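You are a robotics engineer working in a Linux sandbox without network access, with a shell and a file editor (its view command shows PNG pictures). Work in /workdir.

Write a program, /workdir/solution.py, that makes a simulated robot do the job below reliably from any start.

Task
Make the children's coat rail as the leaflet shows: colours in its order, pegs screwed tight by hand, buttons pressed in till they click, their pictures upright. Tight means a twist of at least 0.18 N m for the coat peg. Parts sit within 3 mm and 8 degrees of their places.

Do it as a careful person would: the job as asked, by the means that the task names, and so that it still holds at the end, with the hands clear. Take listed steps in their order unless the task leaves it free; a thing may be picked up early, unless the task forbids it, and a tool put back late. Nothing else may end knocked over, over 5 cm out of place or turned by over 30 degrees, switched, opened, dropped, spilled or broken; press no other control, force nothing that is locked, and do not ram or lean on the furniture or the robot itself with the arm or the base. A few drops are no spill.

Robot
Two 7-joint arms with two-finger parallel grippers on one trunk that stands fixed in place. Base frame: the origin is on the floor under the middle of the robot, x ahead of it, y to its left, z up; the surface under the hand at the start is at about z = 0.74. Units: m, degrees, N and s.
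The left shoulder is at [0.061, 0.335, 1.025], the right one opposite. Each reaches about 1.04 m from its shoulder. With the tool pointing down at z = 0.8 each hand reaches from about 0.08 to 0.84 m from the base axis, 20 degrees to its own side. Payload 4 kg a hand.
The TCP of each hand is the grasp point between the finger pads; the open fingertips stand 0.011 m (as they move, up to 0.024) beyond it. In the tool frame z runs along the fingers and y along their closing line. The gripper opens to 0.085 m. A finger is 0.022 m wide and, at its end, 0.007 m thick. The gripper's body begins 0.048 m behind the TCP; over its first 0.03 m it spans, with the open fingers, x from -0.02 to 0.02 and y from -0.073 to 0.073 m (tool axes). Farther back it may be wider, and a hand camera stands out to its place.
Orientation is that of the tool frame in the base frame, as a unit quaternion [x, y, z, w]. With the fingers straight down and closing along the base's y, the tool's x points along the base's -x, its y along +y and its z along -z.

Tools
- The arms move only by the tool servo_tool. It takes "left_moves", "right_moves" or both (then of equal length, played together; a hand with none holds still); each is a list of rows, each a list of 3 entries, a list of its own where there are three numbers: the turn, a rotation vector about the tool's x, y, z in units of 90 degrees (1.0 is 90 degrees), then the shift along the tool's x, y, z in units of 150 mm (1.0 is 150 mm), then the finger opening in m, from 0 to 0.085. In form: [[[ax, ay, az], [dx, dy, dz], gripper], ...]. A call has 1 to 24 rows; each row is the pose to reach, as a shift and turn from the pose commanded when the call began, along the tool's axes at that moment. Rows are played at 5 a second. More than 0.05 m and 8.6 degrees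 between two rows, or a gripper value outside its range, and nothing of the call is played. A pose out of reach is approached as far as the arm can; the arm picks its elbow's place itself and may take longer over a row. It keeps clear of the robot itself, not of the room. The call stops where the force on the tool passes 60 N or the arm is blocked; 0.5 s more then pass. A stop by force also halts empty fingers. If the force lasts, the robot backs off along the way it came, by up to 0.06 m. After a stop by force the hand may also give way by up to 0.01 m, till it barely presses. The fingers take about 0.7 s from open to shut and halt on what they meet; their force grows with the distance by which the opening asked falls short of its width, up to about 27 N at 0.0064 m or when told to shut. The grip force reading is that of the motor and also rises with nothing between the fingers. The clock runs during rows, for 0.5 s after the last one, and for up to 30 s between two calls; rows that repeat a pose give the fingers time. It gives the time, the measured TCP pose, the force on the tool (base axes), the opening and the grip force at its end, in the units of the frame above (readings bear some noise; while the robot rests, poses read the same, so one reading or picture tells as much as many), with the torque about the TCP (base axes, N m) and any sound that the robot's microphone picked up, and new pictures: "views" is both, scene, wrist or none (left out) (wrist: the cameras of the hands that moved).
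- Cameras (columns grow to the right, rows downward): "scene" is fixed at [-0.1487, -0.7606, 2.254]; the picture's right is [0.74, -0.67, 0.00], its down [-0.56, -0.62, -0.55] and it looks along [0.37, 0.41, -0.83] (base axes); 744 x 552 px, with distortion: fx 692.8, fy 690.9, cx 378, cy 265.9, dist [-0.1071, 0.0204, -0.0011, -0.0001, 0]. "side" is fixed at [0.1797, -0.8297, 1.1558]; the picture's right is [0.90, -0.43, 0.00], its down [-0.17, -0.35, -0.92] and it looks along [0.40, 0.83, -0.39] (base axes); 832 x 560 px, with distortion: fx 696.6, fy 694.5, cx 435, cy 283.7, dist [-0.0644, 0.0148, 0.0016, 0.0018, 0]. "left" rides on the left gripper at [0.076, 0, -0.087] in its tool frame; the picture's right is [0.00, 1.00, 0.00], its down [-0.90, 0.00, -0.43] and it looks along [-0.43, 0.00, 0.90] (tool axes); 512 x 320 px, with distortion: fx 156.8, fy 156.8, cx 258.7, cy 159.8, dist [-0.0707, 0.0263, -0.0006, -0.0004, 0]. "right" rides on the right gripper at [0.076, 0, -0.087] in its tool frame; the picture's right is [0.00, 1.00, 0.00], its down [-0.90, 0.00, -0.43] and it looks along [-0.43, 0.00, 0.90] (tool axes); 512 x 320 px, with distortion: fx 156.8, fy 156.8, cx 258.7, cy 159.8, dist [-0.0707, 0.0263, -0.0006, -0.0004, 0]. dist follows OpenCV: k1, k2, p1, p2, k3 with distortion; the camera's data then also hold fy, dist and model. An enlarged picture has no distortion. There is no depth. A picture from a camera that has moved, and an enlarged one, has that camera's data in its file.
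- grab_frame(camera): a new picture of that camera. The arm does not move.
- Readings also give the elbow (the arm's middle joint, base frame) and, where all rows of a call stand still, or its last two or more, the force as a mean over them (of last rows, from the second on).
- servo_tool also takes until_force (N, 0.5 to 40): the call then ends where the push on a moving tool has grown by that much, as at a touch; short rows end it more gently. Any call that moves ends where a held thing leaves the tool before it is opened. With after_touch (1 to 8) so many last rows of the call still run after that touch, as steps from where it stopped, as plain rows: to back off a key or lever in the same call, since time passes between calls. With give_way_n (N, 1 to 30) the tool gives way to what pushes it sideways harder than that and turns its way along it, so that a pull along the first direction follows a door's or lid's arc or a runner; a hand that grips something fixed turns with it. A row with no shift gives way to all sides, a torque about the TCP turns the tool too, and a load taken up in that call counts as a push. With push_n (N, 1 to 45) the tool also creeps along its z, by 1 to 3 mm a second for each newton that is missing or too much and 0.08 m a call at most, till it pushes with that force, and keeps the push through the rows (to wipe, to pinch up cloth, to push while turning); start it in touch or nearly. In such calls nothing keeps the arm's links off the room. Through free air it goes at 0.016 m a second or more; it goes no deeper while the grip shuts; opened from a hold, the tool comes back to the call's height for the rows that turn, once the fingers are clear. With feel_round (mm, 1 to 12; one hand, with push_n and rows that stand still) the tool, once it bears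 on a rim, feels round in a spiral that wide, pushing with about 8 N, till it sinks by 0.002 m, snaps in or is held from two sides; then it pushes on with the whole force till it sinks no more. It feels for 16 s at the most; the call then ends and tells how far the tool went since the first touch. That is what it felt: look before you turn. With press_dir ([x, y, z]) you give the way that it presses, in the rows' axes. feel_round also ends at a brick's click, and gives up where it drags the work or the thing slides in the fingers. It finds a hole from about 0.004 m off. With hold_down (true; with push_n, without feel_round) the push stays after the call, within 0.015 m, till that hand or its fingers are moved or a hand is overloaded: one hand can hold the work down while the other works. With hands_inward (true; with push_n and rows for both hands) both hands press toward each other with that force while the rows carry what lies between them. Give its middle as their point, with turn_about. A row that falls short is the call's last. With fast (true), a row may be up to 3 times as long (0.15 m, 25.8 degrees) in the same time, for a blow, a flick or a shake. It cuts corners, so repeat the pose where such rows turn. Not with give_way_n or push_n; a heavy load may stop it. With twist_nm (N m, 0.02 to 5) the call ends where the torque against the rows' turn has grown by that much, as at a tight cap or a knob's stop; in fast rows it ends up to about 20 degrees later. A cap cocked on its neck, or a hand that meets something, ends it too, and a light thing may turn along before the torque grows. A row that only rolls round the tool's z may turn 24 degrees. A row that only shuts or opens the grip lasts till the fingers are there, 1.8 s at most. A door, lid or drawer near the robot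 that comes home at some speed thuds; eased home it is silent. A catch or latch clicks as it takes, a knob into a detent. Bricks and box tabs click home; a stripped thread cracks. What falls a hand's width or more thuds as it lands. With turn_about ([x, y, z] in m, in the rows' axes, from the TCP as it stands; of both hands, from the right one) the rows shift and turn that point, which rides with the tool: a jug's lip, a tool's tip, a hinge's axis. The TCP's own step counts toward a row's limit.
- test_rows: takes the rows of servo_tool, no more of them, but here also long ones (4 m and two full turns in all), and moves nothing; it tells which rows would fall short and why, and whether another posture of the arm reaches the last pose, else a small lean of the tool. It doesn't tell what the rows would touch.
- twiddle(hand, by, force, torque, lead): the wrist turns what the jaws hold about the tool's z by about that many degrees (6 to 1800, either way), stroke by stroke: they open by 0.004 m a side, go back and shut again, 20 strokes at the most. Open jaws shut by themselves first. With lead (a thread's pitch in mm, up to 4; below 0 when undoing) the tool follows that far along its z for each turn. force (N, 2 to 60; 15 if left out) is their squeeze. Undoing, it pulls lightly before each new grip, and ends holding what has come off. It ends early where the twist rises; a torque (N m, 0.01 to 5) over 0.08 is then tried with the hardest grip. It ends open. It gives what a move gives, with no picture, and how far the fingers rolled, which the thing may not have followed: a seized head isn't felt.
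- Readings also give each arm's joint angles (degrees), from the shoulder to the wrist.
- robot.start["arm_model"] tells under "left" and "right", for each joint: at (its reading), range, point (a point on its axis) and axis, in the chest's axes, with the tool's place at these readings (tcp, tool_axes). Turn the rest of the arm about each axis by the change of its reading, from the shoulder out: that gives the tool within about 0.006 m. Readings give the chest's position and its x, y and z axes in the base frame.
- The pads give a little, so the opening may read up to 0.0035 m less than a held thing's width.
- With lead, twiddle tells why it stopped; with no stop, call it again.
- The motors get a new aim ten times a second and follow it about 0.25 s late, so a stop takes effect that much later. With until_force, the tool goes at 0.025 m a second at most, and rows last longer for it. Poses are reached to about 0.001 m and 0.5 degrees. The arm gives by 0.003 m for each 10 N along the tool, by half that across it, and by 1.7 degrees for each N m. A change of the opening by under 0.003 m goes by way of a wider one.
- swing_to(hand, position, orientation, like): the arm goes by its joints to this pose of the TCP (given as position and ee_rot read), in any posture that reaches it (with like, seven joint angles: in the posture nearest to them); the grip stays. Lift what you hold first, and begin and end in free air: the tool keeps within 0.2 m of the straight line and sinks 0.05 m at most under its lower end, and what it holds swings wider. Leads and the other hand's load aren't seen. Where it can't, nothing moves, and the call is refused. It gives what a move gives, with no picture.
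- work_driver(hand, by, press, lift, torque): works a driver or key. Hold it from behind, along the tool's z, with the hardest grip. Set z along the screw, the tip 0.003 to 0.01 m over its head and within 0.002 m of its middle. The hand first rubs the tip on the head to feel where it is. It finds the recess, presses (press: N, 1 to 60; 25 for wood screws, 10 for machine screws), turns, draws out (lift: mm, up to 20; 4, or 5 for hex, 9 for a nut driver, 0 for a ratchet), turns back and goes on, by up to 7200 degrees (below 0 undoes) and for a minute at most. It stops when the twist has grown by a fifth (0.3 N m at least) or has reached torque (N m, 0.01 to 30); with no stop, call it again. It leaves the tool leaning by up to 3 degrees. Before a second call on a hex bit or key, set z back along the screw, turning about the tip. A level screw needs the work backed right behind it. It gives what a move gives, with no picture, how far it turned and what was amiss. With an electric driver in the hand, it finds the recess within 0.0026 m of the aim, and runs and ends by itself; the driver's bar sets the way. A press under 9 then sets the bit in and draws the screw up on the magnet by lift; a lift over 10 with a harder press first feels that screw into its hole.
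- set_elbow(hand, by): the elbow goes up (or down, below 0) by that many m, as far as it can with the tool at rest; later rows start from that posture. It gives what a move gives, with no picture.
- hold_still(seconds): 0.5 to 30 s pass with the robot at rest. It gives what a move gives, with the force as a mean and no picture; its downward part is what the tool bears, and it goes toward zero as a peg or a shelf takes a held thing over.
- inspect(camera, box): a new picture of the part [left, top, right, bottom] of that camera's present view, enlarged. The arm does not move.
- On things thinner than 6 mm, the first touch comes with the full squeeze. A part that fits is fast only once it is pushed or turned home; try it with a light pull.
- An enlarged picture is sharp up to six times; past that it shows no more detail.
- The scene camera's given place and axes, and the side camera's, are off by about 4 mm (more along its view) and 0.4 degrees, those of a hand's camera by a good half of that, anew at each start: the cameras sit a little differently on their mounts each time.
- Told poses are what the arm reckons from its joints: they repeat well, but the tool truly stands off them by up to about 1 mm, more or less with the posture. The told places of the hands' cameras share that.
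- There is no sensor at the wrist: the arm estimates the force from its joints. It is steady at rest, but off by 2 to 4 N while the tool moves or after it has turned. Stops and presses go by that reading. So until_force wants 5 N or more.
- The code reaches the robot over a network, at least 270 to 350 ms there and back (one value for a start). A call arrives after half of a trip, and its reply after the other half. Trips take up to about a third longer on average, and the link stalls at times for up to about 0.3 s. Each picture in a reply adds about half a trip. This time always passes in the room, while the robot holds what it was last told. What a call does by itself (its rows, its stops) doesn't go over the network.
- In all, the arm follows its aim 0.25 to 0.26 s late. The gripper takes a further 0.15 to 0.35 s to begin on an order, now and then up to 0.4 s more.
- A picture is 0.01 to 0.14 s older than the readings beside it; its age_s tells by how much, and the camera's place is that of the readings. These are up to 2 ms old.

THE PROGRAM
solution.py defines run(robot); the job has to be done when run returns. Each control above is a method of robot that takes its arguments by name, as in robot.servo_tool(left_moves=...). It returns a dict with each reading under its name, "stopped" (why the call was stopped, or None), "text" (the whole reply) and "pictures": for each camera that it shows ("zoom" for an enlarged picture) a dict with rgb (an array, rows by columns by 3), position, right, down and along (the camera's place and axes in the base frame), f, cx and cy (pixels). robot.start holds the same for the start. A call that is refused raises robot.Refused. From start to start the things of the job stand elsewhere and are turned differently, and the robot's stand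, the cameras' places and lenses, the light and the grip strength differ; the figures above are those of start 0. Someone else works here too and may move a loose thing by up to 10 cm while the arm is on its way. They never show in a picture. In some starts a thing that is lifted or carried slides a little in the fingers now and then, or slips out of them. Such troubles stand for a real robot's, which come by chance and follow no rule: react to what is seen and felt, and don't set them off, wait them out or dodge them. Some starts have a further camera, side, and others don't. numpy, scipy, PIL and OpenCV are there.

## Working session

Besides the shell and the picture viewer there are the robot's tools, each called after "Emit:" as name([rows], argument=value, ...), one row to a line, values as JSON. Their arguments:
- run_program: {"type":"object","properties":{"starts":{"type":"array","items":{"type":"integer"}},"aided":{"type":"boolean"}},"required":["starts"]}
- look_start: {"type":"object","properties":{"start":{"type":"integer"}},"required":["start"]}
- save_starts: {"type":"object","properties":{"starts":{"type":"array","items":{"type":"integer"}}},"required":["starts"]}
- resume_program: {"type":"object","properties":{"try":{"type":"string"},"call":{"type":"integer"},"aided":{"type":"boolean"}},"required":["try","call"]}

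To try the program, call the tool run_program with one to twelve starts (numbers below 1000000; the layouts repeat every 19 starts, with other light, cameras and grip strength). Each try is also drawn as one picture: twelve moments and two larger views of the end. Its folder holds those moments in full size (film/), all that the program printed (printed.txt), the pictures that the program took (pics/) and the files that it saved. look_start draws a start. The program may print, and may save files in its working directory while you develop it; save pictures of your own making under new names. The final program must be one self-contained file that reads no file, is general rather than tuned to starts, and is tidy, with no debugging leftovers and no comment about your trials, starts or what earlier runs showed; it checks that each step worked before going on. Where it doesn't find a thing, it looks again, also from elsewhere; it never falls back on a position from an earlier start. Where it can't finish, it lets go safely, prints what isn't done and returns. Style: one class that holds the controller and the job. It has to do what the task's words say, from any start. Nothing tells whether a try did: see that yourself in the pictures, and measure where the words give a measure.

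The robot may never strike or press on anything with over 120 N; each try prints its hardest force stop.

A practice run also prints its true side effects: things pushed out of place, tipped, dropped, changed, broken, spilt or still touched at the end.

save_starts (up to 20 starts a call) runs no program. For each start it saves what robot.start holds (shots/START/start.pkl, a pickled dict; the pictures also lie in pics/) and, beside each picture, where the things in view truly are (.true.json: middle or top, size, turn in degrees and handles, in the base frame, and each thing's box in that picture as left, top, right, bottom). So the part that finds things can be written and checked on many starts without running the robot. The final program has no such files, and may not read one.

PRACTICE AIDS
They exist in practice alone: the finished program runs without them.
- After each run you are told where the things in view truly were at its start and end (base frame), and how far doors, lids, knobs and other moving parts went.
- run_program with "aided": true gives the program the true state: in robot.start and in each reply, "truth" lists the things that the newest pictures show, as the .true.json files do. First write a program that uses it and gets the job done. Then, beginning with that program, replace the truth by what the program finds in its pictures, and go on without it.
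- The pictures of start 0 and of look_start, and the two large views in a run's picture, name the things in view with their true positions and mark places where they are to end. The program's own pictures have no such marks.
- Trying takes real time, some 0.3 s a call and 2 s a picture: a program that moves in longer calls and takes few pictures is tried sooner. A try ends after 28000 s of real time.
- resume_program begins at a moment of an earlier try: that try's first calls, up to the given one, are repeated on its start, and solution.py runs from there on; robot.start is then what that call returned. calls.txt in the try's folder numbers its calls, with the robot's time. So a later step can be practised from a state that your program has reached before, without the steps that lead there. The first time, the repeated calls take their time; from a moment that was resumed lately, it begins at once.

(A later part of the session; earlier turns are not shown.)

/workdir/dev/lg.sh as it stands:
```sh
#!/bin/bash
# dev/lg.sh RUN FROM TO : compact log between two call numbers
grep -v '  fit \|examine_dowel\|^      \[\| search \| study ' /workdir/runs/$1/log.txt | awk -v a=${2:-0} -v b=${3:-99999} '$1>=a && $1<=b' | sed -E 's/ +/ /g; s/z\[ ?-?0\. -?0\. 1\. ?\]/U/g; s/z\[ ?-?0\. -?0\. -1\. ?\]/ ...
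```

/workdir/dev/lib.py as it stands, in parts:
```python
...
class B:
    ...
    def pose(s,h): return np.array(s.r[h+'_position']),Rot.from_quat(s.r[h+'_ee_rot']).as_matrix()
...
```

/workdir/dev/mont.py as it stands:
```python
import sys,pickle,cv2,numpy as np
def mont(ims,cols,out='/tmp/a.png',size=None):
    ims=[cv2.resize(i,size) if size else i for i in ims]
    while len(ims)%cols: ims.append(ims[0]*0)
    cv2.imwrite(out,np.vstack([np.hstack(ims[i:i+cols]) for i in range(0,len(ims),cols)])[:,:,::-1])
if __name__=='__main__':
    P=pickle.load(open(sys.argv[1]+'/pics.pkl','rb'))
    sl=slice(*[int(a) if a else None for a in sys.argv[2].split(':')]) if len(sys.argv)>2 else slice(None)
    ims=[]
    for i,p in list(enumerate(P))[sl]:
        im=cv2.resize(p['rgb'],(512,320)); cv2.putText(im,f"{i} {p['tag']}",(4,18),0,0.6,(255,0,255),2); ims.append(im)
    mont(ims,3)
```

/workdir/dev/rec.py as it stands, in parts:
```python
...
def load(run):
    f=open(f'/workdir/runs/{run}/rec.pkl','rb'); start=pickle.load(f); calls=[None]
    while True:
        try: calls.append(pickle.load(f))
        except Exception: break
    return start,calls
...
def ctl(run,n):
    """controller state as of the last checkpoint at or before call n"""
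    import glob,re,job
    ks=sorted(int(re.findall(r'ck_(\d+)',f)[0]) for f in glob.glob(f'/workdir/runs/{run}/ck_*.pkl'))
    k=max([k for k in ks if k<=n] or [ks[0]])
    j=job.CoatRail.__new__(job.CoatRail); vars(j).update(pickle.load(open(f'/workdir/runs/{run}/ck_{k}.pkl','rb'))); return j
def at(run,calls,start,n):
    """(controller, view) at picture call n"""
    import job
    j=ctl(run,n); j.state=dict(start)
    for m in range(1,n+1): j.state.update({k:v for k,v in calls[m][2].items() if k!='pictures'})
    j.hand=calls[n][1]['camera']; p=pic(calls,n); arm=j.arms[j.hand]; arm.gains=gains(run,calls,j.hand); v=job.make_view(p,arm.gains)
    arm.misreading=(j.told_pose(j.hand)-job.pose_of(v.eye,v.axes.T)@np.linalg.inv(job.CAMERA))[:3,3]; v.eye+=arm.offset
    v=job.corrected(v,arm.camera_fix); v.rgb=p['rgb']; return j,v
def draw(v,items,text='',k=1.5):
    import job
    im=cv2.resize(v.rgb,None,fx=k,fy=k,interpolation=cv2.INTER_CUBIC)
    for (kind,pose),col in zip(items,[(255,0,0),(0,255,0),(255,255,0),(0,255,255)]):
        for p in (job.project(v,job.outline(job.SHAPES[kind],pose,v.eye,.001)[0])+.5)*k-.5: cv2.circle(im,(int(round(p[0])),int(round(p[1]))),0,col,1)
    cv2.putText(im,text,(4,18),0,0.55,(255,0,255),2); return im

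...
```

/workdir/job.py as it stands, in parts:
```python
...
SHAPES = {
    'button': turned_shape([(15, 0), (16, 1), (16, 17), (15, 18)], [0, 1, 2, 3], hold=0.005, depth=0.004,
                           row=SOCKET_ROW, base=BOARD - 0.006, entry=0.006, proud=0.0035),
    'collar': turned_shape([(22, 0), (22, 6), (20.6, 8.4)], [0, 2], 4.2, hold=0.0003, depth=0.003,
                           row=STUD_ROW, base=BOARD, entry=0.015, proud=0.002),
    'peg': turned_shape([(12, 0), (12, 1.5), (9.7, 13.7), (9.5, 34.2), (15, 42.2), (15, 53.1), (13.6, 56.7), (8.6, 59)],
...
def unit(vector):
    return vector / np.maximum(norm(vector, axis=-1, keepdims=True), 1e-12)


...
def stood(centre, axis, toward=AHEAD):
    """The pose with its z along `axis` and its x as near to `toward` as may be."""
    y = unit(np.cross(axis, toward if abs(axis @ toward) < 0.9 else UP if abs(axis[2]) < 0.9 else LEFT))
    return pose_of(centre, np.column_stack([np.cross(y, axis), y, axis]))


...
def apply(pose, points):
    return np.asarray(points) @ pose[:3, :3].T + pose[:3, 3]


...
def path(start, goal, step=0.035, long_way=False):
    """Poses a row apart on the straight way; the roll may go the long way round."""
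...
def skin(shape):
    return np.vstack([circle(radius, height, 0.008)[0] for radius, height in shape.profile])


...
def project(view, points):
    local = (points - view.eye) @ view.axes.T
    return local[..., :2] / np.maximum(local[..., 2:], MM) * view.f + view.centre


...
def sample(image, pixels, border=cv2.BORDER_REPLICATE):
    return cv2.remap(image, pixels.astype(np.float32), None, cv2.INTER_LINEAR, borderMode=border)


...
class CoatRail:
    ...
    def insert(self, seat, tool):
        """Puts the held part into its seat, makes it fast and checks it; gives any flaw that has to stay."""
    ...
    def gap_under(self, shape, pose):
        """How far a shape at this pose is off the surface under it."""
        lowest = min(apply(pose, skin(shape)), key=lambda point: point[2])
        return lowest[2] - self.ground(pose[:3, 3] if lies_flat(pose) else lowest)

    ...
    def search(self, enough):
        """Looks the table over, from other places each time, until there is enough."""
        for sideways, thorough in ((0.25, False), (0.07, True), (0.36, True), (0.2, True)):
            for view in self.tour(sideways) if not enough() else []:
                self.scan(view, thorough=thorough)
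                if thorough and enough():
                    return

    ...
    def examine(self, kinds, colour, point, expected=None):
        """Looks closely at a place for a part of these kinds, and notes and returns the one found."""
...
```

View /workdir/runs/014_start31/film.png

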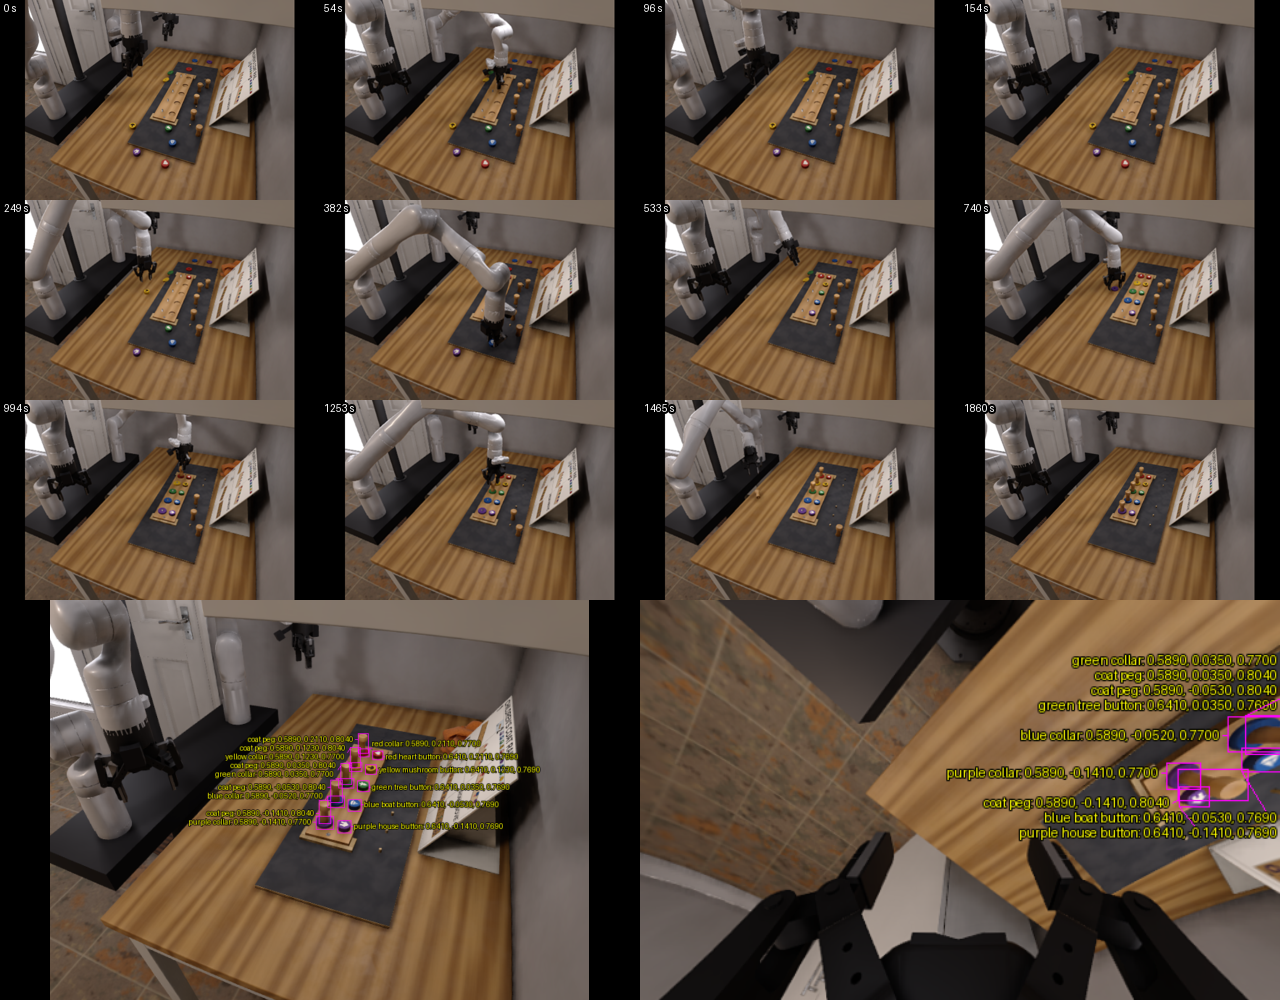

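```bash
cd /workdir; cat > dev/t_track.py <<'E'
"""Prints where truth says parts were whenever they changed place while not in a hand."""
import sys,re; sys.path.insert(0,'dev')
from rec import *
run=sys.argv[1]; a,b=int(sys.argv[2]),int(sys.argv[3]); key=sys.argv[4]
s,c=load(run); last={}
for n in range(1,min(b+1,len(c))):
    r=c[n][2]
    for t in r.get('truth',[]) or []:
        if key in t['name']:
            p=np.array(t['centre']); k=t['name']
            seen=last.setdefault(k,[])
            if not any(np.linalg.norm(p-q)<.0015 for q in seen):
                seen.append(p)
                if n>=a: print('  ',n,k,p.round(3),'tilt',t.get('tilt'))
E
W=170 dev/lg.sh 014_start31 625 730 | grep -v 'approach\|measure_seat\|elbow'; python3 dev/t_track.py 014_start31 620 730 peg
```

```text
 625 1345.6 examine right (peg) None [0.4404 0.0005 0.7691] . -> [None peg <[439.1 1.1 769.5] U b-44.8>]
 627 1348.5 examine right (peg) None [0.4391 0.0011 0.7695] . -> [None peg <[439.1 1.1 769.5] U b-44.8>]
 627 1348.5 close_in right . {hand=right tool=<[440.3 0.7 804.8] D b135.0> direct=True cost=0.0439} -> True
 631 1355.3 measure_grip right -> None <[-1. -0.1 36.9] D b179.9>
 633 1357.5 * servo_tool e tool; the commanded pose is now the measured one None None [ 15. 47. -26. 70. 21. 68. 93.] [ 0.5711 -0.0555 0.8877] 0.0000
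 633 1359.5 mount RAISED it has slipped out of the fingers
 636 1361.3 examine right (peg) None [ 0.654 -0.238 0.7793] -> None
 637 1361.3 examine right (peg) None [ 0.56 -0.036 0.7793] -> None
 639 1361.3 examine right (peg) None [0.826 0.37 0.7541] -> None
 640 1361.3 examine right (peg) None [0.95 0.372 0.7541] -> None
 641 1361.3 examine right (peg) None [0.826 0.36 0.7541] -> None
 642 1361.3 examine right (peg) None [0.794 0.296 0.7793] -> None
 643 1361.3 examine right (peg) None [0.902 0.324 0.7693] -> None
 644 1361.3 examine right (peg) None [0.794 0.36 0.7793] -> None
 644 1361.3 recover right -> None cpu30.3
 644 1361.3 === MOUNT peg 3
 652 1403.1 examine right (peg) None [0.562 0.096 0.7955] -> None
 653 1403.1 examine right (peg) None [0.562 0.016 0.7955] -> None
 664 1421.1 examine left (peg) None [0.56 0.024 0.7795] -> None
 665 1421.1 examine left (peg) None [ 0.56 -0.058 0.7795] -> None
 666 1421.1 examine left (peg) None [0.572 0.146 0.7955] -> None
 667 1421.1 examine left (peg) None [ 0.562 -0.028 0.7955] -> None
 676 1436.1 examine left (peg) None [ 0.29 -0.082 0.7541] -> [None peg <[290.7 -82.2 754.1] z[-0.6 0.79 0.08] b37.1>?]
 677 1436.1 examine left (peg) None [ 0.536 -0.148 0.7793] -> None
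 678 1436.1 examine left (peg) None [0.552 0.022 0.7793] -> None
 679 1436.1 examine left (peg) None [ 0.56 -0.044 0.7641] -> None
 682 1460.2 examine right (peg) None [ 0.2907 -0.0822 0.7541] . -> [None peg <[290.4 -82.5 754.1] z[-0.6 0.8 0.07] b36.6>]
 682 1460.2 plan_pick right . <[589.8 -55.9 803.5] U b-0.2> -> {hand=right tool=<[271.6 -57.4 766.9] z[ 0.45 -0.6 -0.66] b126.8> direct=False cost=12.8880}
 686 1465.8 examine right (peg) None [ 0.432 -0.486 0.7695] -> None
 687 1465.8 examine right (peg) None [ 0.44 -0.504 0.7695] -> None
 688 1465.8 examine right (peg) None [ 0.418 -0.456 0.7695] -> None
 689 1465.8 examine right (peg) None [ 0.2904 -0.0825 0.7541] . -> [None peg <[289.9 -82.3 754.1] z[-0.61 0.79 0.07] b37.2>]
 691 1472.7 examine right (peg) None [ 0.2899 -0.0823 0.7541] . -> [None peg <[290.2 -83. 754.4] z[-0.6 0.8 0.05] b36.7>]
 691 1472.7 close_in right . {hand=right tool=<[271.6 -57.4 766.9] z[ 0.45 -0.6 -0.66] b126.8> direct=False cost=12.8880} -> True cpu3.6
 695 1479.9 measure_grip right -> None <[-11. -0.2 32.6] z[ 0.6 0. -0.8] b92.1>
 699 1487.7 measure_grip right -> None <[-9.6 -0.1 33.4] z[ 0.55 -0. -0.83] b92.2>
 702 1494.9 set_down right -> None
 703 1497.0 plan_pick right . <[589.8 -55.9 803.5] U b-0.2> -> {hand=left tool=<[439.2 -0.2 805.1] z[-0.05 0.04 -1. ] b-133.4> direct=True cost=0.1476}
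 707 1505.5 examine left (peg) None [0.4375 0.0014 0.7695] . -> [None peg <[439.4 2.5 769.5] U b42.2>]
 709 1509.5 examine left (peg) None [0.4394 0.0025 0.7695] . -> [None peg <[439.4 2.7 769.5] U b42.2>]
 709 1509.5 close_in left . {hand=left tool=<[439.2 -0.2 805.1] z[-0.05 0.04 -1. ] b-133.4> direct=True cost=0.1476} -> True
 713 1516.5 measure_grip left -> None <[ 0.2 0.1 36. ] D b-175.7>
 718 1521.7 measure_grip left -> None <[ 0.2 0.1 35.9] D b-175.7>
 720 1524.6 measure_grip left -> None <[ 0.3 0.1 35.8] D b-175.7>
 720 1524.6 line_up left . <[590.3 -56.2 803.5] U b-0.2> <[590. -55.9 839.5] D b-135.0> -> <[590.6 -56.1 839.3] D b-135.0> <[590.5 -56.3 850.2] D b-135.1>
 721 1524.6 * servo_tool touch None None [34. 58. -6. 51. 6. 72. 96.] [ 0.5898 -0.0525 0.8435] 0.0299
 721 1527.7 enter left . <[590.6 -56.1 839.3] D b-135.0> -> True <[590.7 -55.9 844.4] z[ 0.01 0. -1. ] b-134.6>
 722 1527.7 * twiddle None 790.0000 [ 23. 61. -34. 51. 30. 74. 154.] [ 0.5892 -0.0527 0.8403] 0.0444
 723 1588.9 * twiddle he twist at the wrist rose to the torque asked for None 666.0000 [ 30. 58. -14. 52. 12. 70. 52.] [ 0.5893 -0.0524 0.8399] 0.0444
 723 1656.2 screw left -> True
 726 1659.2 check_seated left . <[590.3 -56.2 803.5] U b-0.2> -> None
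 726 1659.2 mount left peg 3 -> None cpu32.1
 726 1659.2 === MOUNT peg 4
 726 1659.2 plan_pick left . <[ 589.5 -143.9 803.5] U b-0.2> -> {hand=right tool=<[ 785.2 -220.4 814.3] z[ 0.31 0. -0.95] b180.0> direct=False cost=11.8305}
   632 coat peg [0.439 0.004 0.843] tilt 2
   633 coat peg [ 0.404 -0.041  0.755] tilt 88
   634 coat peg [ 0.29  -0.079  0.754] tilt 86
   694 coat peg [ 0.29  -0.08   0.779] tilt 86
   696 coat peg [ 0.29  -0.079  0.869] tilt 86
   701 coat peg [0.439 0.006 0.769] tilt 0
   712 coat peg [0.438 0.006 0.794] tilt 0
   714 coat peg [0.438 0.006 0.851] tilt 0
   715 coat peg [ 0.608 -0.033  0.85 ] tilt 0
   716 coat peg [ 0.608 -0.034  0.831] tilt 0
   719 coat peg [ 0.589 -0.053  0.815] tilt 0
   721 coat peg [ 0.589 -0.053  0.809] tilt 0
   722 coat peg [ 0.589 -0.053  0.806] tilt 0
   723 coat peg [ 0.589 -0.053  0.804] tilt 0
```

```bash
cd /workdir; t(){ echo "== $*"; python3 dev/t_track.py "$@"; }; t 014_start20 145 175 'red heart'; t 014_start21 395 420 'purple collar'; t 014_start31 335 385 'yellow collar'; t 014_start31 450 470 'purple collar'; t 014_start31 1 300 'purple house';  t 014_start31 1 195 'yellow mush'; t 014_start20 1 315 'yellow collar'; t 014_start24 1 200 'green tree'; t 014_start27 1 185 'yellow mush';  t 014_start33 1 212 'blue boat'; W=190 dev/lg.sh 014_start31 280 300 | grep -v 'approach\|measure_seat\|elbow'; grep 'purple button' runs/014_start31/log.txt | head -5 | cut -c1-200
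```

```text
== 014_start20 145 175 red heart
   154 red heart button [ 0.388 -0.059  0.829] tilt 1
   155 red heart button [ 0.372 -0.072  0.749] tilt 0
   167 red heart button [ 0.373 -0.072  0.775] tilt 0
   169 red heart button [ 0.373 -0.072  0.829] tilt 0
   170 red heart button [0.615 0.116 0.828] tilt 0
   171 red heart button [0.616 0.115 0.796] tilt 0
   174 red heart button [0.642 0.111 0.779] tilt 0
== 014_start21 395 420 purple collar
   405 purple collar [0.632 0.486 0.769] tilt 0
   407 purple collar [0.632 0.486 0.823] tilt 0
   408 purple collar [0.599 0.166 0.77 ] tilt 0
== 014_start31 335 385 yellow collar
   369 yellow collar [0.504 0.162 0.778] tilt 26
   371 yellow collar [0.504 0.162 0.834] tilt 26
   372 yellow collar [0.466 0.082 0.744] tilt 0
== 014_start31 450 470 purple collar
   456 purple collar [0.731 0.526 0.77 ] tilt 0
   458 purple collar [0.731 0.527 0.824] tilt 0
   459 purple collar [0.469 0.056 0.744] tilt 0
== 014_start31 1 300 purple house
   1 purple house button [ 0.57  -0.397  0.749] tilt 0
   297 purple house button [ 0.571 -0.396  0.774] tilt 0
   299 purple house button [ 0.571 -0.397  0.83 ] tilt 0
   300 purple house button [ 0.64  -0.167  0.829] tilt 0
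== 014_start31 1 195 yellow mush
   1 yellow mushroom button [ 0.487 -0.271  0.749] tilt 0
   172 yellow mushroom button [ 0.487 -0.271  0.774] tilt 1
   174 yellow mushroom button [ 0.487 -0.271  0.829] tilt 1
   175 yellow mushroom button [0.439 0.003 0.829] tilt 0
   176 yellow mushroom button [0.439 0.003 0.774] tilt 0
   178 yellow mushroom button [0.439 0.004 0.749] tilt 0
   185 yellow mushroom button [0.455 0.042 0.749] tilt 1
   186 yellow mushroom button [0.47  0.082 0.749] tilt 0
   187 yellow mushroom button [0.474 0.095 0.749] tilt 0
== 014_start20 1 315 yellow collar
   1 yellow collar [0.501 0.025 0.752] tilt 22
   305 yellow collar [0.477 0.085 0.745] tilt 2
   306 yellow collar [0.475 0.095 0.744] tilt 0
== 014_start24 1 200 green tree
   1 green tree button [ 0.643 -0.25   0.759] tilt 0
   189 green tree button [ 0.644 -0.255  0.759] tilt 0
   190 green tree button [ 0.653 -0.306  0.759] tilt 0
   191 green tree button [ 0.653 -0.308  0.759] tilt 0
== 014_start27 1 185 yellow mush
   1 yellow mushroom button [ 0.61  -0.341  0.759] tilt 0
   175 yellow mushroom button [ 0.559 -0.316  0.759] tilt 0
== 014_start33 1 212 blue boat
   1 blue boat button [ 0.651 -0.369  0.759] tilt 0
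   201 blue boat button [ 0.604 -0.405  0.759] tilt 0
 280 392.6 * servo_tool touch snap None [ 28. 59. 6. 56. -6. 65. 103.] [ 0.643 -0.0533 0.7942] 0.0312
 280 395.8 enter right . <[642.4 -56.4 794.1] D b124.9> -> True <[642.5 -56.5 794.3] D b125.1> snap
 283 398.8 check_seated right . <[642.3 -56.3 769. ] U b-0.2> -> None
 283 398.8 mount right button 3 -> None cpu1.5
 283 398.8 === MOUNT button 4
 285 401.8 examine right (peg) None [ 0.6402 -0.1627 0.7832] . -> None
 289 403.9 mount RAISED it is not where it was
 289 403.9 recover right -> None
 289 403.9 === MOUNT button 4
 289 403.9 plan_pick right . <[ 642. -144.1 769. ] U b-0.2> -> {hand=right tool=<[ 569.1 -400.1 773.5] D b135.0> direct=True cost=0.3277}
 292 408.2 examine right (button) purple [ 0.5691 -0.4001 0.749 ] . -> [purple button <[ 570. -400.5 749. ] U b49.0>]
 294 411.1 examine right (button) purple [ 0.57 -0.4005 0.749 ] . -> [purple button <[ 569.8 -400.5 749. ] U b49.0>]
 294 411.1 close_in right . {hand=right tool=<[ 569.1 -400.1 773.5] D b135.0> direct=True cost=0.3277} -> True
 298 418.0 measure_grip right -> None <[-0.9 -0.1 25.2] D b85.1>
  92   116.5 examine right (button,collar) purple [ 0.568  -0.3973  0.756 ] -> [purple button <[ 569.1 -400.1  749. ] z[-0.  0.  1.] b49.0>] cpu0.1
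 289   403.9 study right [purple button <[ 569.1 -400.1  749. ] z[-0.  0.  1.] b49.0>] -> None cpu0.0
 289   403.9 plan_pick right [purple button <[ 569.1 -400.1  749. ] z[-0.  0.  1.] b49.0>] <[ 642.  -144.1  769. ] z[0. 0. 1.] b-0.2> -> {hand=right tool=<[ 569.1 -400.1  773.5] z[ 0. -0. -1.] b135.0>
 292   408.2 examine right (button) purple [ 0.5691 -0.4001  0.749 ] [purple button <[ 570.  -400.5  749. ] z[-0.  0.  1.] b49.0>] -> [purple button <[ 570.  -400.5  749. ] z[-0.  0.  1.] b49.0>] cpu0
 294   411.1 examine right (button) purple [ 0.57   -0.4005  0.749 ] [purple button <[ 569.8 -400.5  749. ] z[-0.  0.  1.] b49.0>] -> [purple button <[ 569.8 -400.5  749. ] z[-0.  0.  1.] b49.0>] cpu0
```

```bash
cd /workdir; grep -n 'peg <\[6[34][0-9]\.[0-9] *-1[56]' runs/014_start31/log.txt | head -5 | cut -c1-220; export OMP_NUM_THREADS=1; python3 dev/t_exam.py 014_start20 014_start21 014_start24 014_start26 014_start27 014_start28 014_start31 014_start33 2>&1 | awk '/FALSE|MISSED|^button|^collar|^peg|^none/ || ($NF<0.26 && $(NF-2)<0.62)' | cut -c1-120 | grep -v 'MISSED.*collar 0\.[0-4]'; python3 - <<'E'
import sys; sys.path.insert(0,'dev')
from rec import *
s,c=load('014_start31'); print([t for t in c[766][2]['truth'] if 'peg' in t['name']][:1]); print(c[764][2]['text'][:1500])
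E
```

```text
014_start21 87 MISSED red heart button 0.4
014_start21 221 MISSED purple house button 0.64
014_start24 193 MISSED green tree button 0.49
014_start24 197 MISSED green tree button 0.43
014_start28 341 blue collar collar tilt 20 22 score 0.58 dist 0.16
014_start31 89 MISSED red heart button 0.42
014_start31 242 FALSE peg None [ 0.6402 -0.1627  0.7832] 0.52
014_start31 341 MISSED yellow collar 0.84
014_start31 666 MISSED coat peg 0.41
button 164 [0.66 0.71 0.79 0.83 0.89]
collar 164 [0.51 0.74 0.81 0.88 0.92]
peg 192 [0.63 0.76 0.84 0.9  0.95]
none 73 [0.08 0.2  0.23 0.39 0.47]
[{'name': 'coat peg', 'centre': [0.589, 0.211, 0.804], 'size': [0.03, 0.03, 0.059], 'yaw': -124.0, 'tilt': 0, 'foot_top_z': [0.774, 0.833]}]
time: 1851.2
left_position: [0.3169, 0.3916, 0.9793]
left_ee_rot: [-0.385, 0.923, -0.001, 0.002]
left_force: [0.2, 0.6, -0.8]
left_mean force: [0.24, 0.64, -0.91]
left_wrist_torque: [0.03, 0.24, -0.09]
left_gripper_width: 0.0851
left_finger_force: 0.1
left_joint angles: [-30.7, -0.9, -16.3, 120.8, -0.5, 59.9, 149.2]
left_elbow: [0.05, 0.3301, 1.4451]
right_position: [0.5893, -0.1406, 0.841]
right_ee_rot: [0.991, -0.13, -0.005, -0.001]
right_force: [-6.1, -0.7, 1.7]
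right_mean force: [-6.11, -0.78, 1.7]
right_wrist_torque: [-0.13, -0.79, -0.07]
right_gripper_width: 0.0444
right_finger_force: 0.1
right_joint angles: [22.4, 45.4, 5.7, 77.2, -5.2, 58.1, -30.6]
right_elbow: [0.3401, -0.2201, 1.3197]
chest position: [-0.0, -0.0001, 1.0248]
chest axes: [[1.0, 0.0, 0.0], [0.0, 1.0, 0.0], [0.0, 0.0, 1.0]]
fingers rolled: 543.0
strokes: 6
stopped: the twist at the wrist rose to the torque asked for
```

```bash
cd /workdir; W=170 dev/lg.sh 014_start20 530 560 | grep -v 'measure_seat\|elbow\|close_in'; W=170 dev/lg.sh 014_start33 488 505 | grep -v 'measure_seat\|elbow\|close_in'; for r in runs/014_*; do grep -h ' enter ' $r/log.txt; done | python3 -c "
import sys,re,numpy as np,collections
d=collections.defaultdict(list)
for l in sys.stdin:
    k=re.search(r'\[\w+ (\w+) <',l)[1]; P=[np.array(x.split(),float) for x in re.findall(r'<\[([^\]]*)\]',l)]; d[k].append(P[2]-P[1])
for k,v in d.items(): print(k,len(v),np.min(v,0).round(1),np.max(v,0).round(1))"
```

```text
 531 1063.6 examine right (peg) None [0.4365 0.001 0.7691] . -> [None peg <[436. 1.2 769.5] U b-44.4>]
 533 1066.6 examine right (peg) None [0.436 0.0012 0.7695] . -> [None peg <[436. 1.5 769.5] U b-44.4>]
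 534 1069.7 approach right <[436. 1.5 831.2] D b135.0> <[436. 1.5 805.2] D b135.0> -> False <[435.7 1.3 805.1] D b135.0> (-0.6000,0.4000,1.8000)
 537 1073.4 measure_grip right -> None <[-1.3 0.1 36.8] D b179.0>
 542 1078.7 measure_grip right -> None <[-1.5 0.2 41.4] D b179.0>
 542 1078.7 line_up RAISED it has shifted in the fingers
 542 1078.7 mount RAISED it has shifted in the fingers
 546 1084.7 measure_grip right -> None <[-1.6 0.2 41.5] D b179.0>
 547 1088.8 approach right <[435.2 2.5 809.1] z[-0. 0.01 -1. ] b135.0> -> False <[434.4 2.7 810.1] z[-0. 0.01 -1. ] b135.1> (1.1000,-0.1000,1.1000)
 549 1092.0 set_down right -> None
 549 1092.0 recover right -> None
 549 1092.0 === MOUNT peg 2
 549 1092.0 plan_pick right . <[588. -63.9 803.5] U b-0.2> -> {hand=right tool=<[435.7 1.8 804.3] z[-0. 0.01 -1. ] b135.0> direct=True cost=0.0471}
 552 1093.8 examine right (peg) None [0.4355 0.002 0.7686] . -> [None peg <[435.2 2.5 769.5] U b-44.0>]
 554 1096.8 examine right (peg) None [0.4352 0.0025 0.7695] . -> [None peg <[435.5 2.3 769.5] U b-44.0>]
 555 1099.8 approach right <[435.5 2.3 831.2] D b135.0> <[435.5 2.3 805.2] D b135.0> -> False <[434.9 1.5 805.3] D b135.0> (0.4000,-1.3000,0.6000)
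 558 1103.3 measure_grip right -> None <[ 0.1 0.2 37.2] D b178.9>
 490 1107.5 measure_grip right -> None <[-1.2 -0.1 36.4] D b135.0>
 495 1112.6 measure_grip right -> None <[-1.6 -0. 36.8] D b135.0>
 495 1112.6 line_up RAISED it has shifted in the fingers
 495 1112.6 mount RAISED it has shifted in the fingers
 499 1118.8 measure_grip right -> None <[-1.4 -0.1 36.6] D b135.0>
 500 1123.0 approach right <[386.1 1. 804.2] z[-0. -0.01 -1. ] b135.0> -> False <[386.5 1.1 805.5] z[-0. -0.01 -1. ] b134.9> (-0.6000,-0.4000,6.4000)
 502 1126.3 set_down right -> None
 502 1126.3 recover right -> None
 502 1126.3 === MOUNT peg 3
 503 1128.4 plan_pick right . <[ 538.3 -156.1 803.5] U b0.2> -> {hand=left tool=<[387.4 0. 804.6] z[-0. -0.01 -1. ] b-135.0> direct=True cost=0.0448}
button 40 [-0.6 -0.5 -0.3] [0.6 0.8 1.5]
collar 40 [-0.4 -1.1 -0.6] [0.9 0.5 1.1]
peg 40 [-0.3 -0.8  4.4] [1.  0.8 5.7]
```

```bash
cd /workdir; export OMP_NUM_THREADS=1; awk '$1>=330 && $1<=362' runs/014_start31/log.txt | grep -v dowel | cut -c1-200; cat > dev/t_show.py <<'E'
import sys,re; sys.path.insert(0,'dev')
from rec import *; from job import *; import job
ims=[]; bf=job.best_fits; got=[]
def f(*a,**k):
    r=bf(*a,**k); got.extend(r); return r
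job.best_fits=f
for spec in sys.argv[1:]:
  run,ns=spec.split(':'); ns=[int(n) for n in ns.split(',')]; s,c=load(run)
  for l in open(f'runs/{run}/log.txt'):
        m=re.match(r' *(\d+) +\S+ examine (\w+) \((.*?)\) (\w+) \[(.*?)\]',l)
        if not m or int(m[1]) not in ns: continue
        n=int(m[1]); j,v=at(run,c,s,n); j.parts=[]; j.close_up=lambda *a: v; got.clear(); colour=None if m[4]=='None' else m[4]
        point=np.array(m[5].split(),float); p=j.examine(tuple(m[3].split(',')),colour,point); b=max(got,key=lambda f:f.score)
        body=project(v,apply(b.pose,.85*skin(SHAPES[b.kind]))); hsv=cv2.cvtColor(sample(np.float32(v.rgb*j.arms[j.hand].gains)/255,body[None]),cv2.COLOR_RGB2HSV)[0]
        print(run,n,p is not None,round(b.score,2),b.kind,b.pose[:3,3],b.pose[:3,2],'gap',round(j.gap_under(SHAPES[b.kind],b.pose),4),'share',sample(v.colours.get(colour,v.wood),body[None]).mean().round(2),np.percentile(hsv,[25,50,75],axis=0).T.round(2).tolist())
        ims.append(cv2.resize(draw(v,[(b.kind,b.pose)],str(n)),(640,400)))
mont(ims,2)
E
python3 dev/t_show.py 014_start31:341,242 014_start21:221 014_start28:341
```

```text
 330   464.5 approach left <[590.9 207.8 807.2] z[-0.  0. -1.] b-165.0> <[590.9 207.8 786.2] z[-0.  0. -1.] b-165.0> -> False <[591.4 207.6 789.9] z[-0.  0. -1.] b-164.9> (-1.0000,0.3000,6.0000) cpu0.
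 330   464.5 enter left [red collar <[614.  339.9 754.2] z[-0. -0.  1.] b-0.2>] <[590.9 207.8 789.2] z[-0.  0. -1.] b-165.0> -> True <[591.4 207.6 789.9] z[-0.  0. -1.] b-164.9>  cpu0.0
 333   468.2    fit 1 0.8869 collar <[591.3 208.2 769.5] z[-0.01 -0.    1.  ] b-0.2>
 333   468.2 check_seated left [red collar <[591.  208.1 770.2] z[ 0. -0.  1.] b-0.2>] <[590.8 207.9 770.2] z[0. 0. 1.] b-0.2> -> None cpu0.1
 333   468.2 mount left collar 0 -> None cpu1.6
 333   468.2 === MOUNT collar 1
 333   468.2 search left  -> None  cpu0.0
 335   470.7    fit 1 0.8251 collar <[505.1 158.9 753.6] z[-0.45 -0.01  0.89] b0.0>
 335   470.7    fit 37 0.8366 collar <[505.  158.8 753.7] z[-0.45 -0.01  0.9 ] b6.8>
 335   470.7 examine left (collar) yellow [0.5059 0.1585 0.7533] [yellow collar <[505.1 158.9 753.5] z[-0.45 -0.01  0.89] b-0.0>] -> [yellow collar <[505.1 158.9 753.5] z[-0.45 -0.01  0.89] b-0.0>] cp
 335   470.7 study left [yellow collar <[505.1 158.9 753.5] z[-0.45 -0.01  0.89] b-0.0>] -> None cpu0.3
 335   470.7 plan_pick left [yellow collar <[505.1 158.9 753.5] z[-0.45 -0.01  0.89] b-0.0>] <[590.2 120.1 770.2] z[0. 0. 1.] b-0.2> -> {hand=right tool=<[496.5 158.7 770.8] z[ 0.45  0.01 -0.89] b164.
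 339   479.8    fit 1 0.7845 collar <[504.  158.9 753.5] z[-0.47 -0.    0.88] b-0.0>
 339   479.8    fit 37 0.7823 collar <[504.1 158.9 753.4] z[-0.47  0.    0.88] b0.7>
 339   479.8 examine right (collar) yellow [0.5051 0.1589 0.7535] [yellow collar <[503.7 159.  753.8] z[-0.46 -0.    0.89] b-0.0>] -> [yellow collar <[503.7 159.  753.8] z[-0.46 -0.    0.89] b-0.0>] c
 341   483.9    fit 1 0.8383 collar <[503.4 158.9 753.8] z[-0.44  0.    0.9 ] b-0.0>
 341   483.9    fit 37 0.8419 collar <[503.4 158.9 753.8] z[-0.44  0.    0.9 ] b-0.0>
 341   483.9 examine right (collar) yellow [0.5037 0.159  0.7538] [yellow collar <[503.7 159.  753.8] z[-0.46 -0.    0.89] b-0.0>] -> None cpu0.3
 344   486.1    fit 2 0.8249 collar <[503.7 159.1 753.7] z[-0.46  0.    0.89] b1.3>
 344   486.1    fit 74 0.8289 collar <[503.5 159.2 753.9] z[-0.45  0.    0.89] b10.2>
 344   486.1 examine right (button,collar) yellow [0.5006 0.1592 0.756 ] -> [yellow collar <[503.8 159.1 753.7] z[-0.45  0.    0.89] b10.2>?] cpu0.3
 345   486.1 close_in RAISED it is not where it was
 345   486.1 mount RAISED it is not where it was
 346   490.2 recover right -> None cpu0.0
 346   490.2 === MOUNT collar 1
 346   490.2 search right  -> None  cpu0.0
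 349   499.0    fit 1 0.8373 collar <[504.9 158.9 753.8] z[-0.45 -0.01  0.89] b10.2>
 349   499.0    fit 37 0.8413 collar <[505.  158.9 753.7] z[-0.45 -0.01  0.89] b9.2>
 349   499.0 examine left (collar) yellow [0.5038 0.1591 0.7537] [yellow collar <[505.  159.  753.6] z[-0.45 -0.01  0.89] b10.2>] -> [yellow collar <[505.  159.  753.6] z[-0.45 -0.01  0.89] b10.2>] cp
 349   499.0 study left [yellow collar <[505.  159.  753.6] z[-0.45 -0.01  0.89] b10.2>] -> None cpu0.3
 349   499.0 plan_pick left [yellow collar <[505.  159.  753.6] z[-0.45 -0.01  0.89] b10.2>] <[590.2 120.1 770.2] z[0. 0. 1.] b-0.2> -> {hand=left tool=<[495.  158.7 772.7] z[ 0.16 -0.08 -0.98] b-164.
 352   505.7    fit 1 0.9074 collar <[505.5 158.6 752.3] z[-0.6   0.02  0.8 ] b11.6>
 352   505.7    fit 37 0.9184 collar <[505.5 158.6 752.4] z[-0.6   0.01  0.8 ] b-12.2>
 352   505.7 examine left (collar) yellow [0.505  0.159  0.7536] [yellow collar <[502.5 158.5 756.5] z[-0.6   0.01  0.8 ] b11.7>] -> [yellow collar <[502.5 158.5 756.5] z[-0.6   0.01  0.8 ] b11.7>] cp
 352   505.7 close_in left [yellow collar <[502.5 158.5 756.5] z[-0.6   0.01  0.8 ] b11.7>] {hand=left tool=<[495.  158.7 772.7] z[ 0.16 -0.08 -0.98] b-164.2> direct=False cost=12.1745} -> False cpu0.
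 352   505.7 study left [yellow collar <[502.5 158.5 756.5] z[-0.6   0.01  0.8 ] b11.7>] -> None cpu0.0
 352   505.7 plan_pick left [yellow collar <[502.5 158.5 756.5] z[-0.6   0.01  0.8 ] b11.7>] <[590.2 120.1 770.2] z[0. 0. 1.] b-0.2> -> {hand=left tool=<[487.6 158.  771.8] z[ 0.43 -0.06 -0.9 ] b-165.
 358   528.1    fit 1 0.7994 collar <[505.6 158.7 753.3] z[-0.47  0.01  0.88] b10.1>
 358   528.1    fit 37 0.8022 collar <[505.7 158.7 753.1] z[-0.47  0.01  0.88] b7.2>
 358   528.1 examine left (collar) yellow [0.5025 0.1585 0.7565] [yellow collar <[504.8 158.6 754.1] z[-0.46  0.01  0.89] b10.6>] -> [yellow collar <[504.8 158.6 754.1] z[-0.46  0.01  0.89] b10.6>] cp
 358   528.1 close_in left [yellow collar <[504.8 158.6 754.1] z[-0.46  0.01  0.89] b10.6>] {hand=left tool=<[487.6 158.  771.8] z[ 0.43 -0.06 -0.9 ] b-165.0> direct=False cost=12.5029} -> False cpu0.
 358   528.1 study left [yellow collar <[504.8 158.6 754.1] z[-0.46  0.01  0.89] b10.6>] -> None cpu0.0
 359   528.1    * set_elbow  None None [  62.   21.   40.  134.  -49.    8. -172.] [0.4389 0.168  0.8705] 0.0583
 359   532.6 plan_pick left [yellow collar <[504.8 158.6 754.1] z[-0.46  0.01  0.89] b10.6>] <[590.2 120.1 770.2] z[0. 0. 1.] b-0.2> -> {hand=left tool=<[492.9 157.5 771.7] z[ 0.29 -0.11 -0.95] b-151.
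014_start31 242 True 0.52 peg [ 0.6412 -0.1628  0.7722] [ 0.0032  0.9954 -0.0963] gap -0.011 share 1.0 [[29.17, 30.15, 31.07], [0.4, 0.44, 0.48], [0.58, 0.63, 0.66]]
014_start31 341 False 0.84 collar [0.5033 0.1589 0.7539] [-0.4408  0.0025  0.8976] gap 0.0004 share 0.4 [[40.77, 41.29, 41.88], [0.52, 0.55, 0.61], [0.64, 0.73, 0.79]]
014_start21 221 False 0.64 collar [ 0.571  -0.3461  0.777 ] [ 0.9999  0.014  -0.0007] gap 0.0054 share 0.24 [[20.72, 24.23, 30.44], [0.31, 0.35, 0.42], [0.06, 0.06, 0.09]]
014_start28 341 True 0.58 collar [0.4511 0.3025 0.7534] [-0.3586 -0.0177  0.9333] gap 0.0016 share 1.0 [[217.58, 218.01, 218.5], [0.63, 0.67, 0.69], [0.38, 0.43, 0.45]]
```

View /tmp/a.png

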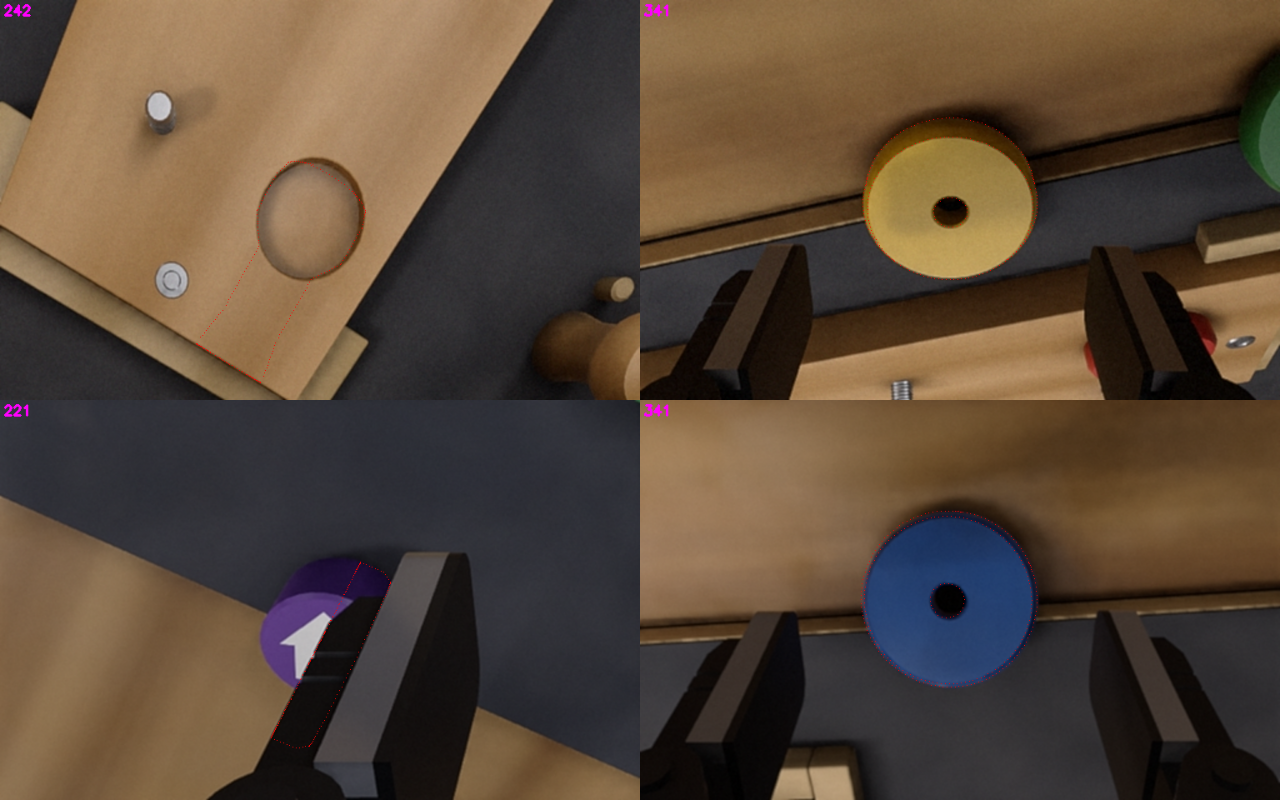

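```bash
cd /workdir; export OMP_NUM_THREADS=1; cat > dev/t_gap.py <<'E'
import sys,re; sys.path.insert(0,'dev')
from rec import *; from job import *; import job
G=[]
for run in sys.argv[1:]:
    j=ctl(run,300); best=None
    for l in open(f'runs/{run}/log.txt'):
        w=l.split()
        if len(w)>5 and w[2]=='fit':
            m=re.findall(r'<\[([^\]]*)\] z\[([^\]]*)\]',l)[0]; f=(float(w[4]),w[5],stood(np.array(m[0].split(),float)/1000,unit(np.array(m[1].split(),float))),int(w[0]))
            if not best or best[3]!=f[3] or f[0]>best[0]: best=f
        elif len(w)>5 and w[2]=='examine' and best and '-> None' not in l and 'RAISED' not in l:
            g=j.gap_under(SHAPES[best[1]],best[2]); G.append(g)
            if abs(g)>.005: print(run,best[3],best[1],best[0],best[2][:3,3],best[2][:3,2],round(g,4))
print(len(G),np.percentile(G,[0,1,10,50,90,99,100]))
E
python3 dev/t_gap.py $(cd runs; ls -d 013* 014*)
```

```text
013_start2 273 peg 0.7632 [0.4842 0.089  0.7882] [-0. -0.  1.] 0.0087
013_start2 326 peg 0.7792 [0.4844 0.0893 0.7881] [-0.01 -0.    1.  ] 0.0085
013_start2 330 peg 0.8325 [0.484  0.0891 0.7885] [-0. -0.  1.] 0.009
013_start2 332 peg 0.8511 [0.484  0.089  0.7881] [-0. -0.  1.] 0.0086
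013_start7 106 peg 0.7818 [ 0.7577 -0.1128  0.7775] [-0. -0.  1.] 0.008
013_start9 114 collar 0.5018 [0.5137 0.5293 0.7386] [-0.01   -0.02    0.9998] -0.0061
013_start9 249 peg 0.8731 [0.5916 0.2138 0.7695] [ 0.0802 -0.2205  0.9721] -0.028
014_start20 83 button 0.7392 [ 0.5269 -0.3744  0.7647] [-0.01    0.01    0.9999] 0.0055
014_start24 116 collar 0.6866 [0.6749 0.4353 0.7545] [-0.02   -0.      0.9998] 0.0099
014_start26 105 peg 0.8196 [ 0.7591 -0.1128  0.778 ] [-0.01 -0.    1.  ] 0.0084
014_start26 518 peg 0.8247 [ 0.759  -0.1133  0.7785] [-0.01 -0.    1.  ] 0.0089
014_start26 520 peg 0.7073 [ 0.7594 -0.1149  0.7786] [-0.01  0.    1.  ] 0.009
014_start26 523 peg 0.7892 [ 0.7596 -0.1141  0.7781] [-0.01  0.    1.  ] 0.0085
014_start26 525 peg 0.7198 [ 0.7594 -0.1142  0.7787] [-0. -0.  1.] 0.0092
014_start27 113 collar 0.7386 [0.4726 0.2861 0.7399] [-0.04  -0.02   0.999] -0.0053
014_start28 82 button 0.7658 [ 0.4711 -0.2595  0.7643] [-0.01    0.01    0.9999] 0.0051
014_start28 109 collar 0.6532 [0.4543 0.3031 0.7486] [-0.4907 -0.      0.8713] -0.0057
014_start28 111 collar 0.5138 [0.5179 0.5284 0.7363] [-0.02   -0.03    0.9994] -0.0087
014_start31 242 peg 0.5245 [ 0.6412 -0.1628  0.7722] [ 0.      0.995  -0.0995] -0.0111
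638 [-0.028  -0.0046 -0.0017 -0.0001  0.002   0.0086  0.0099]
```

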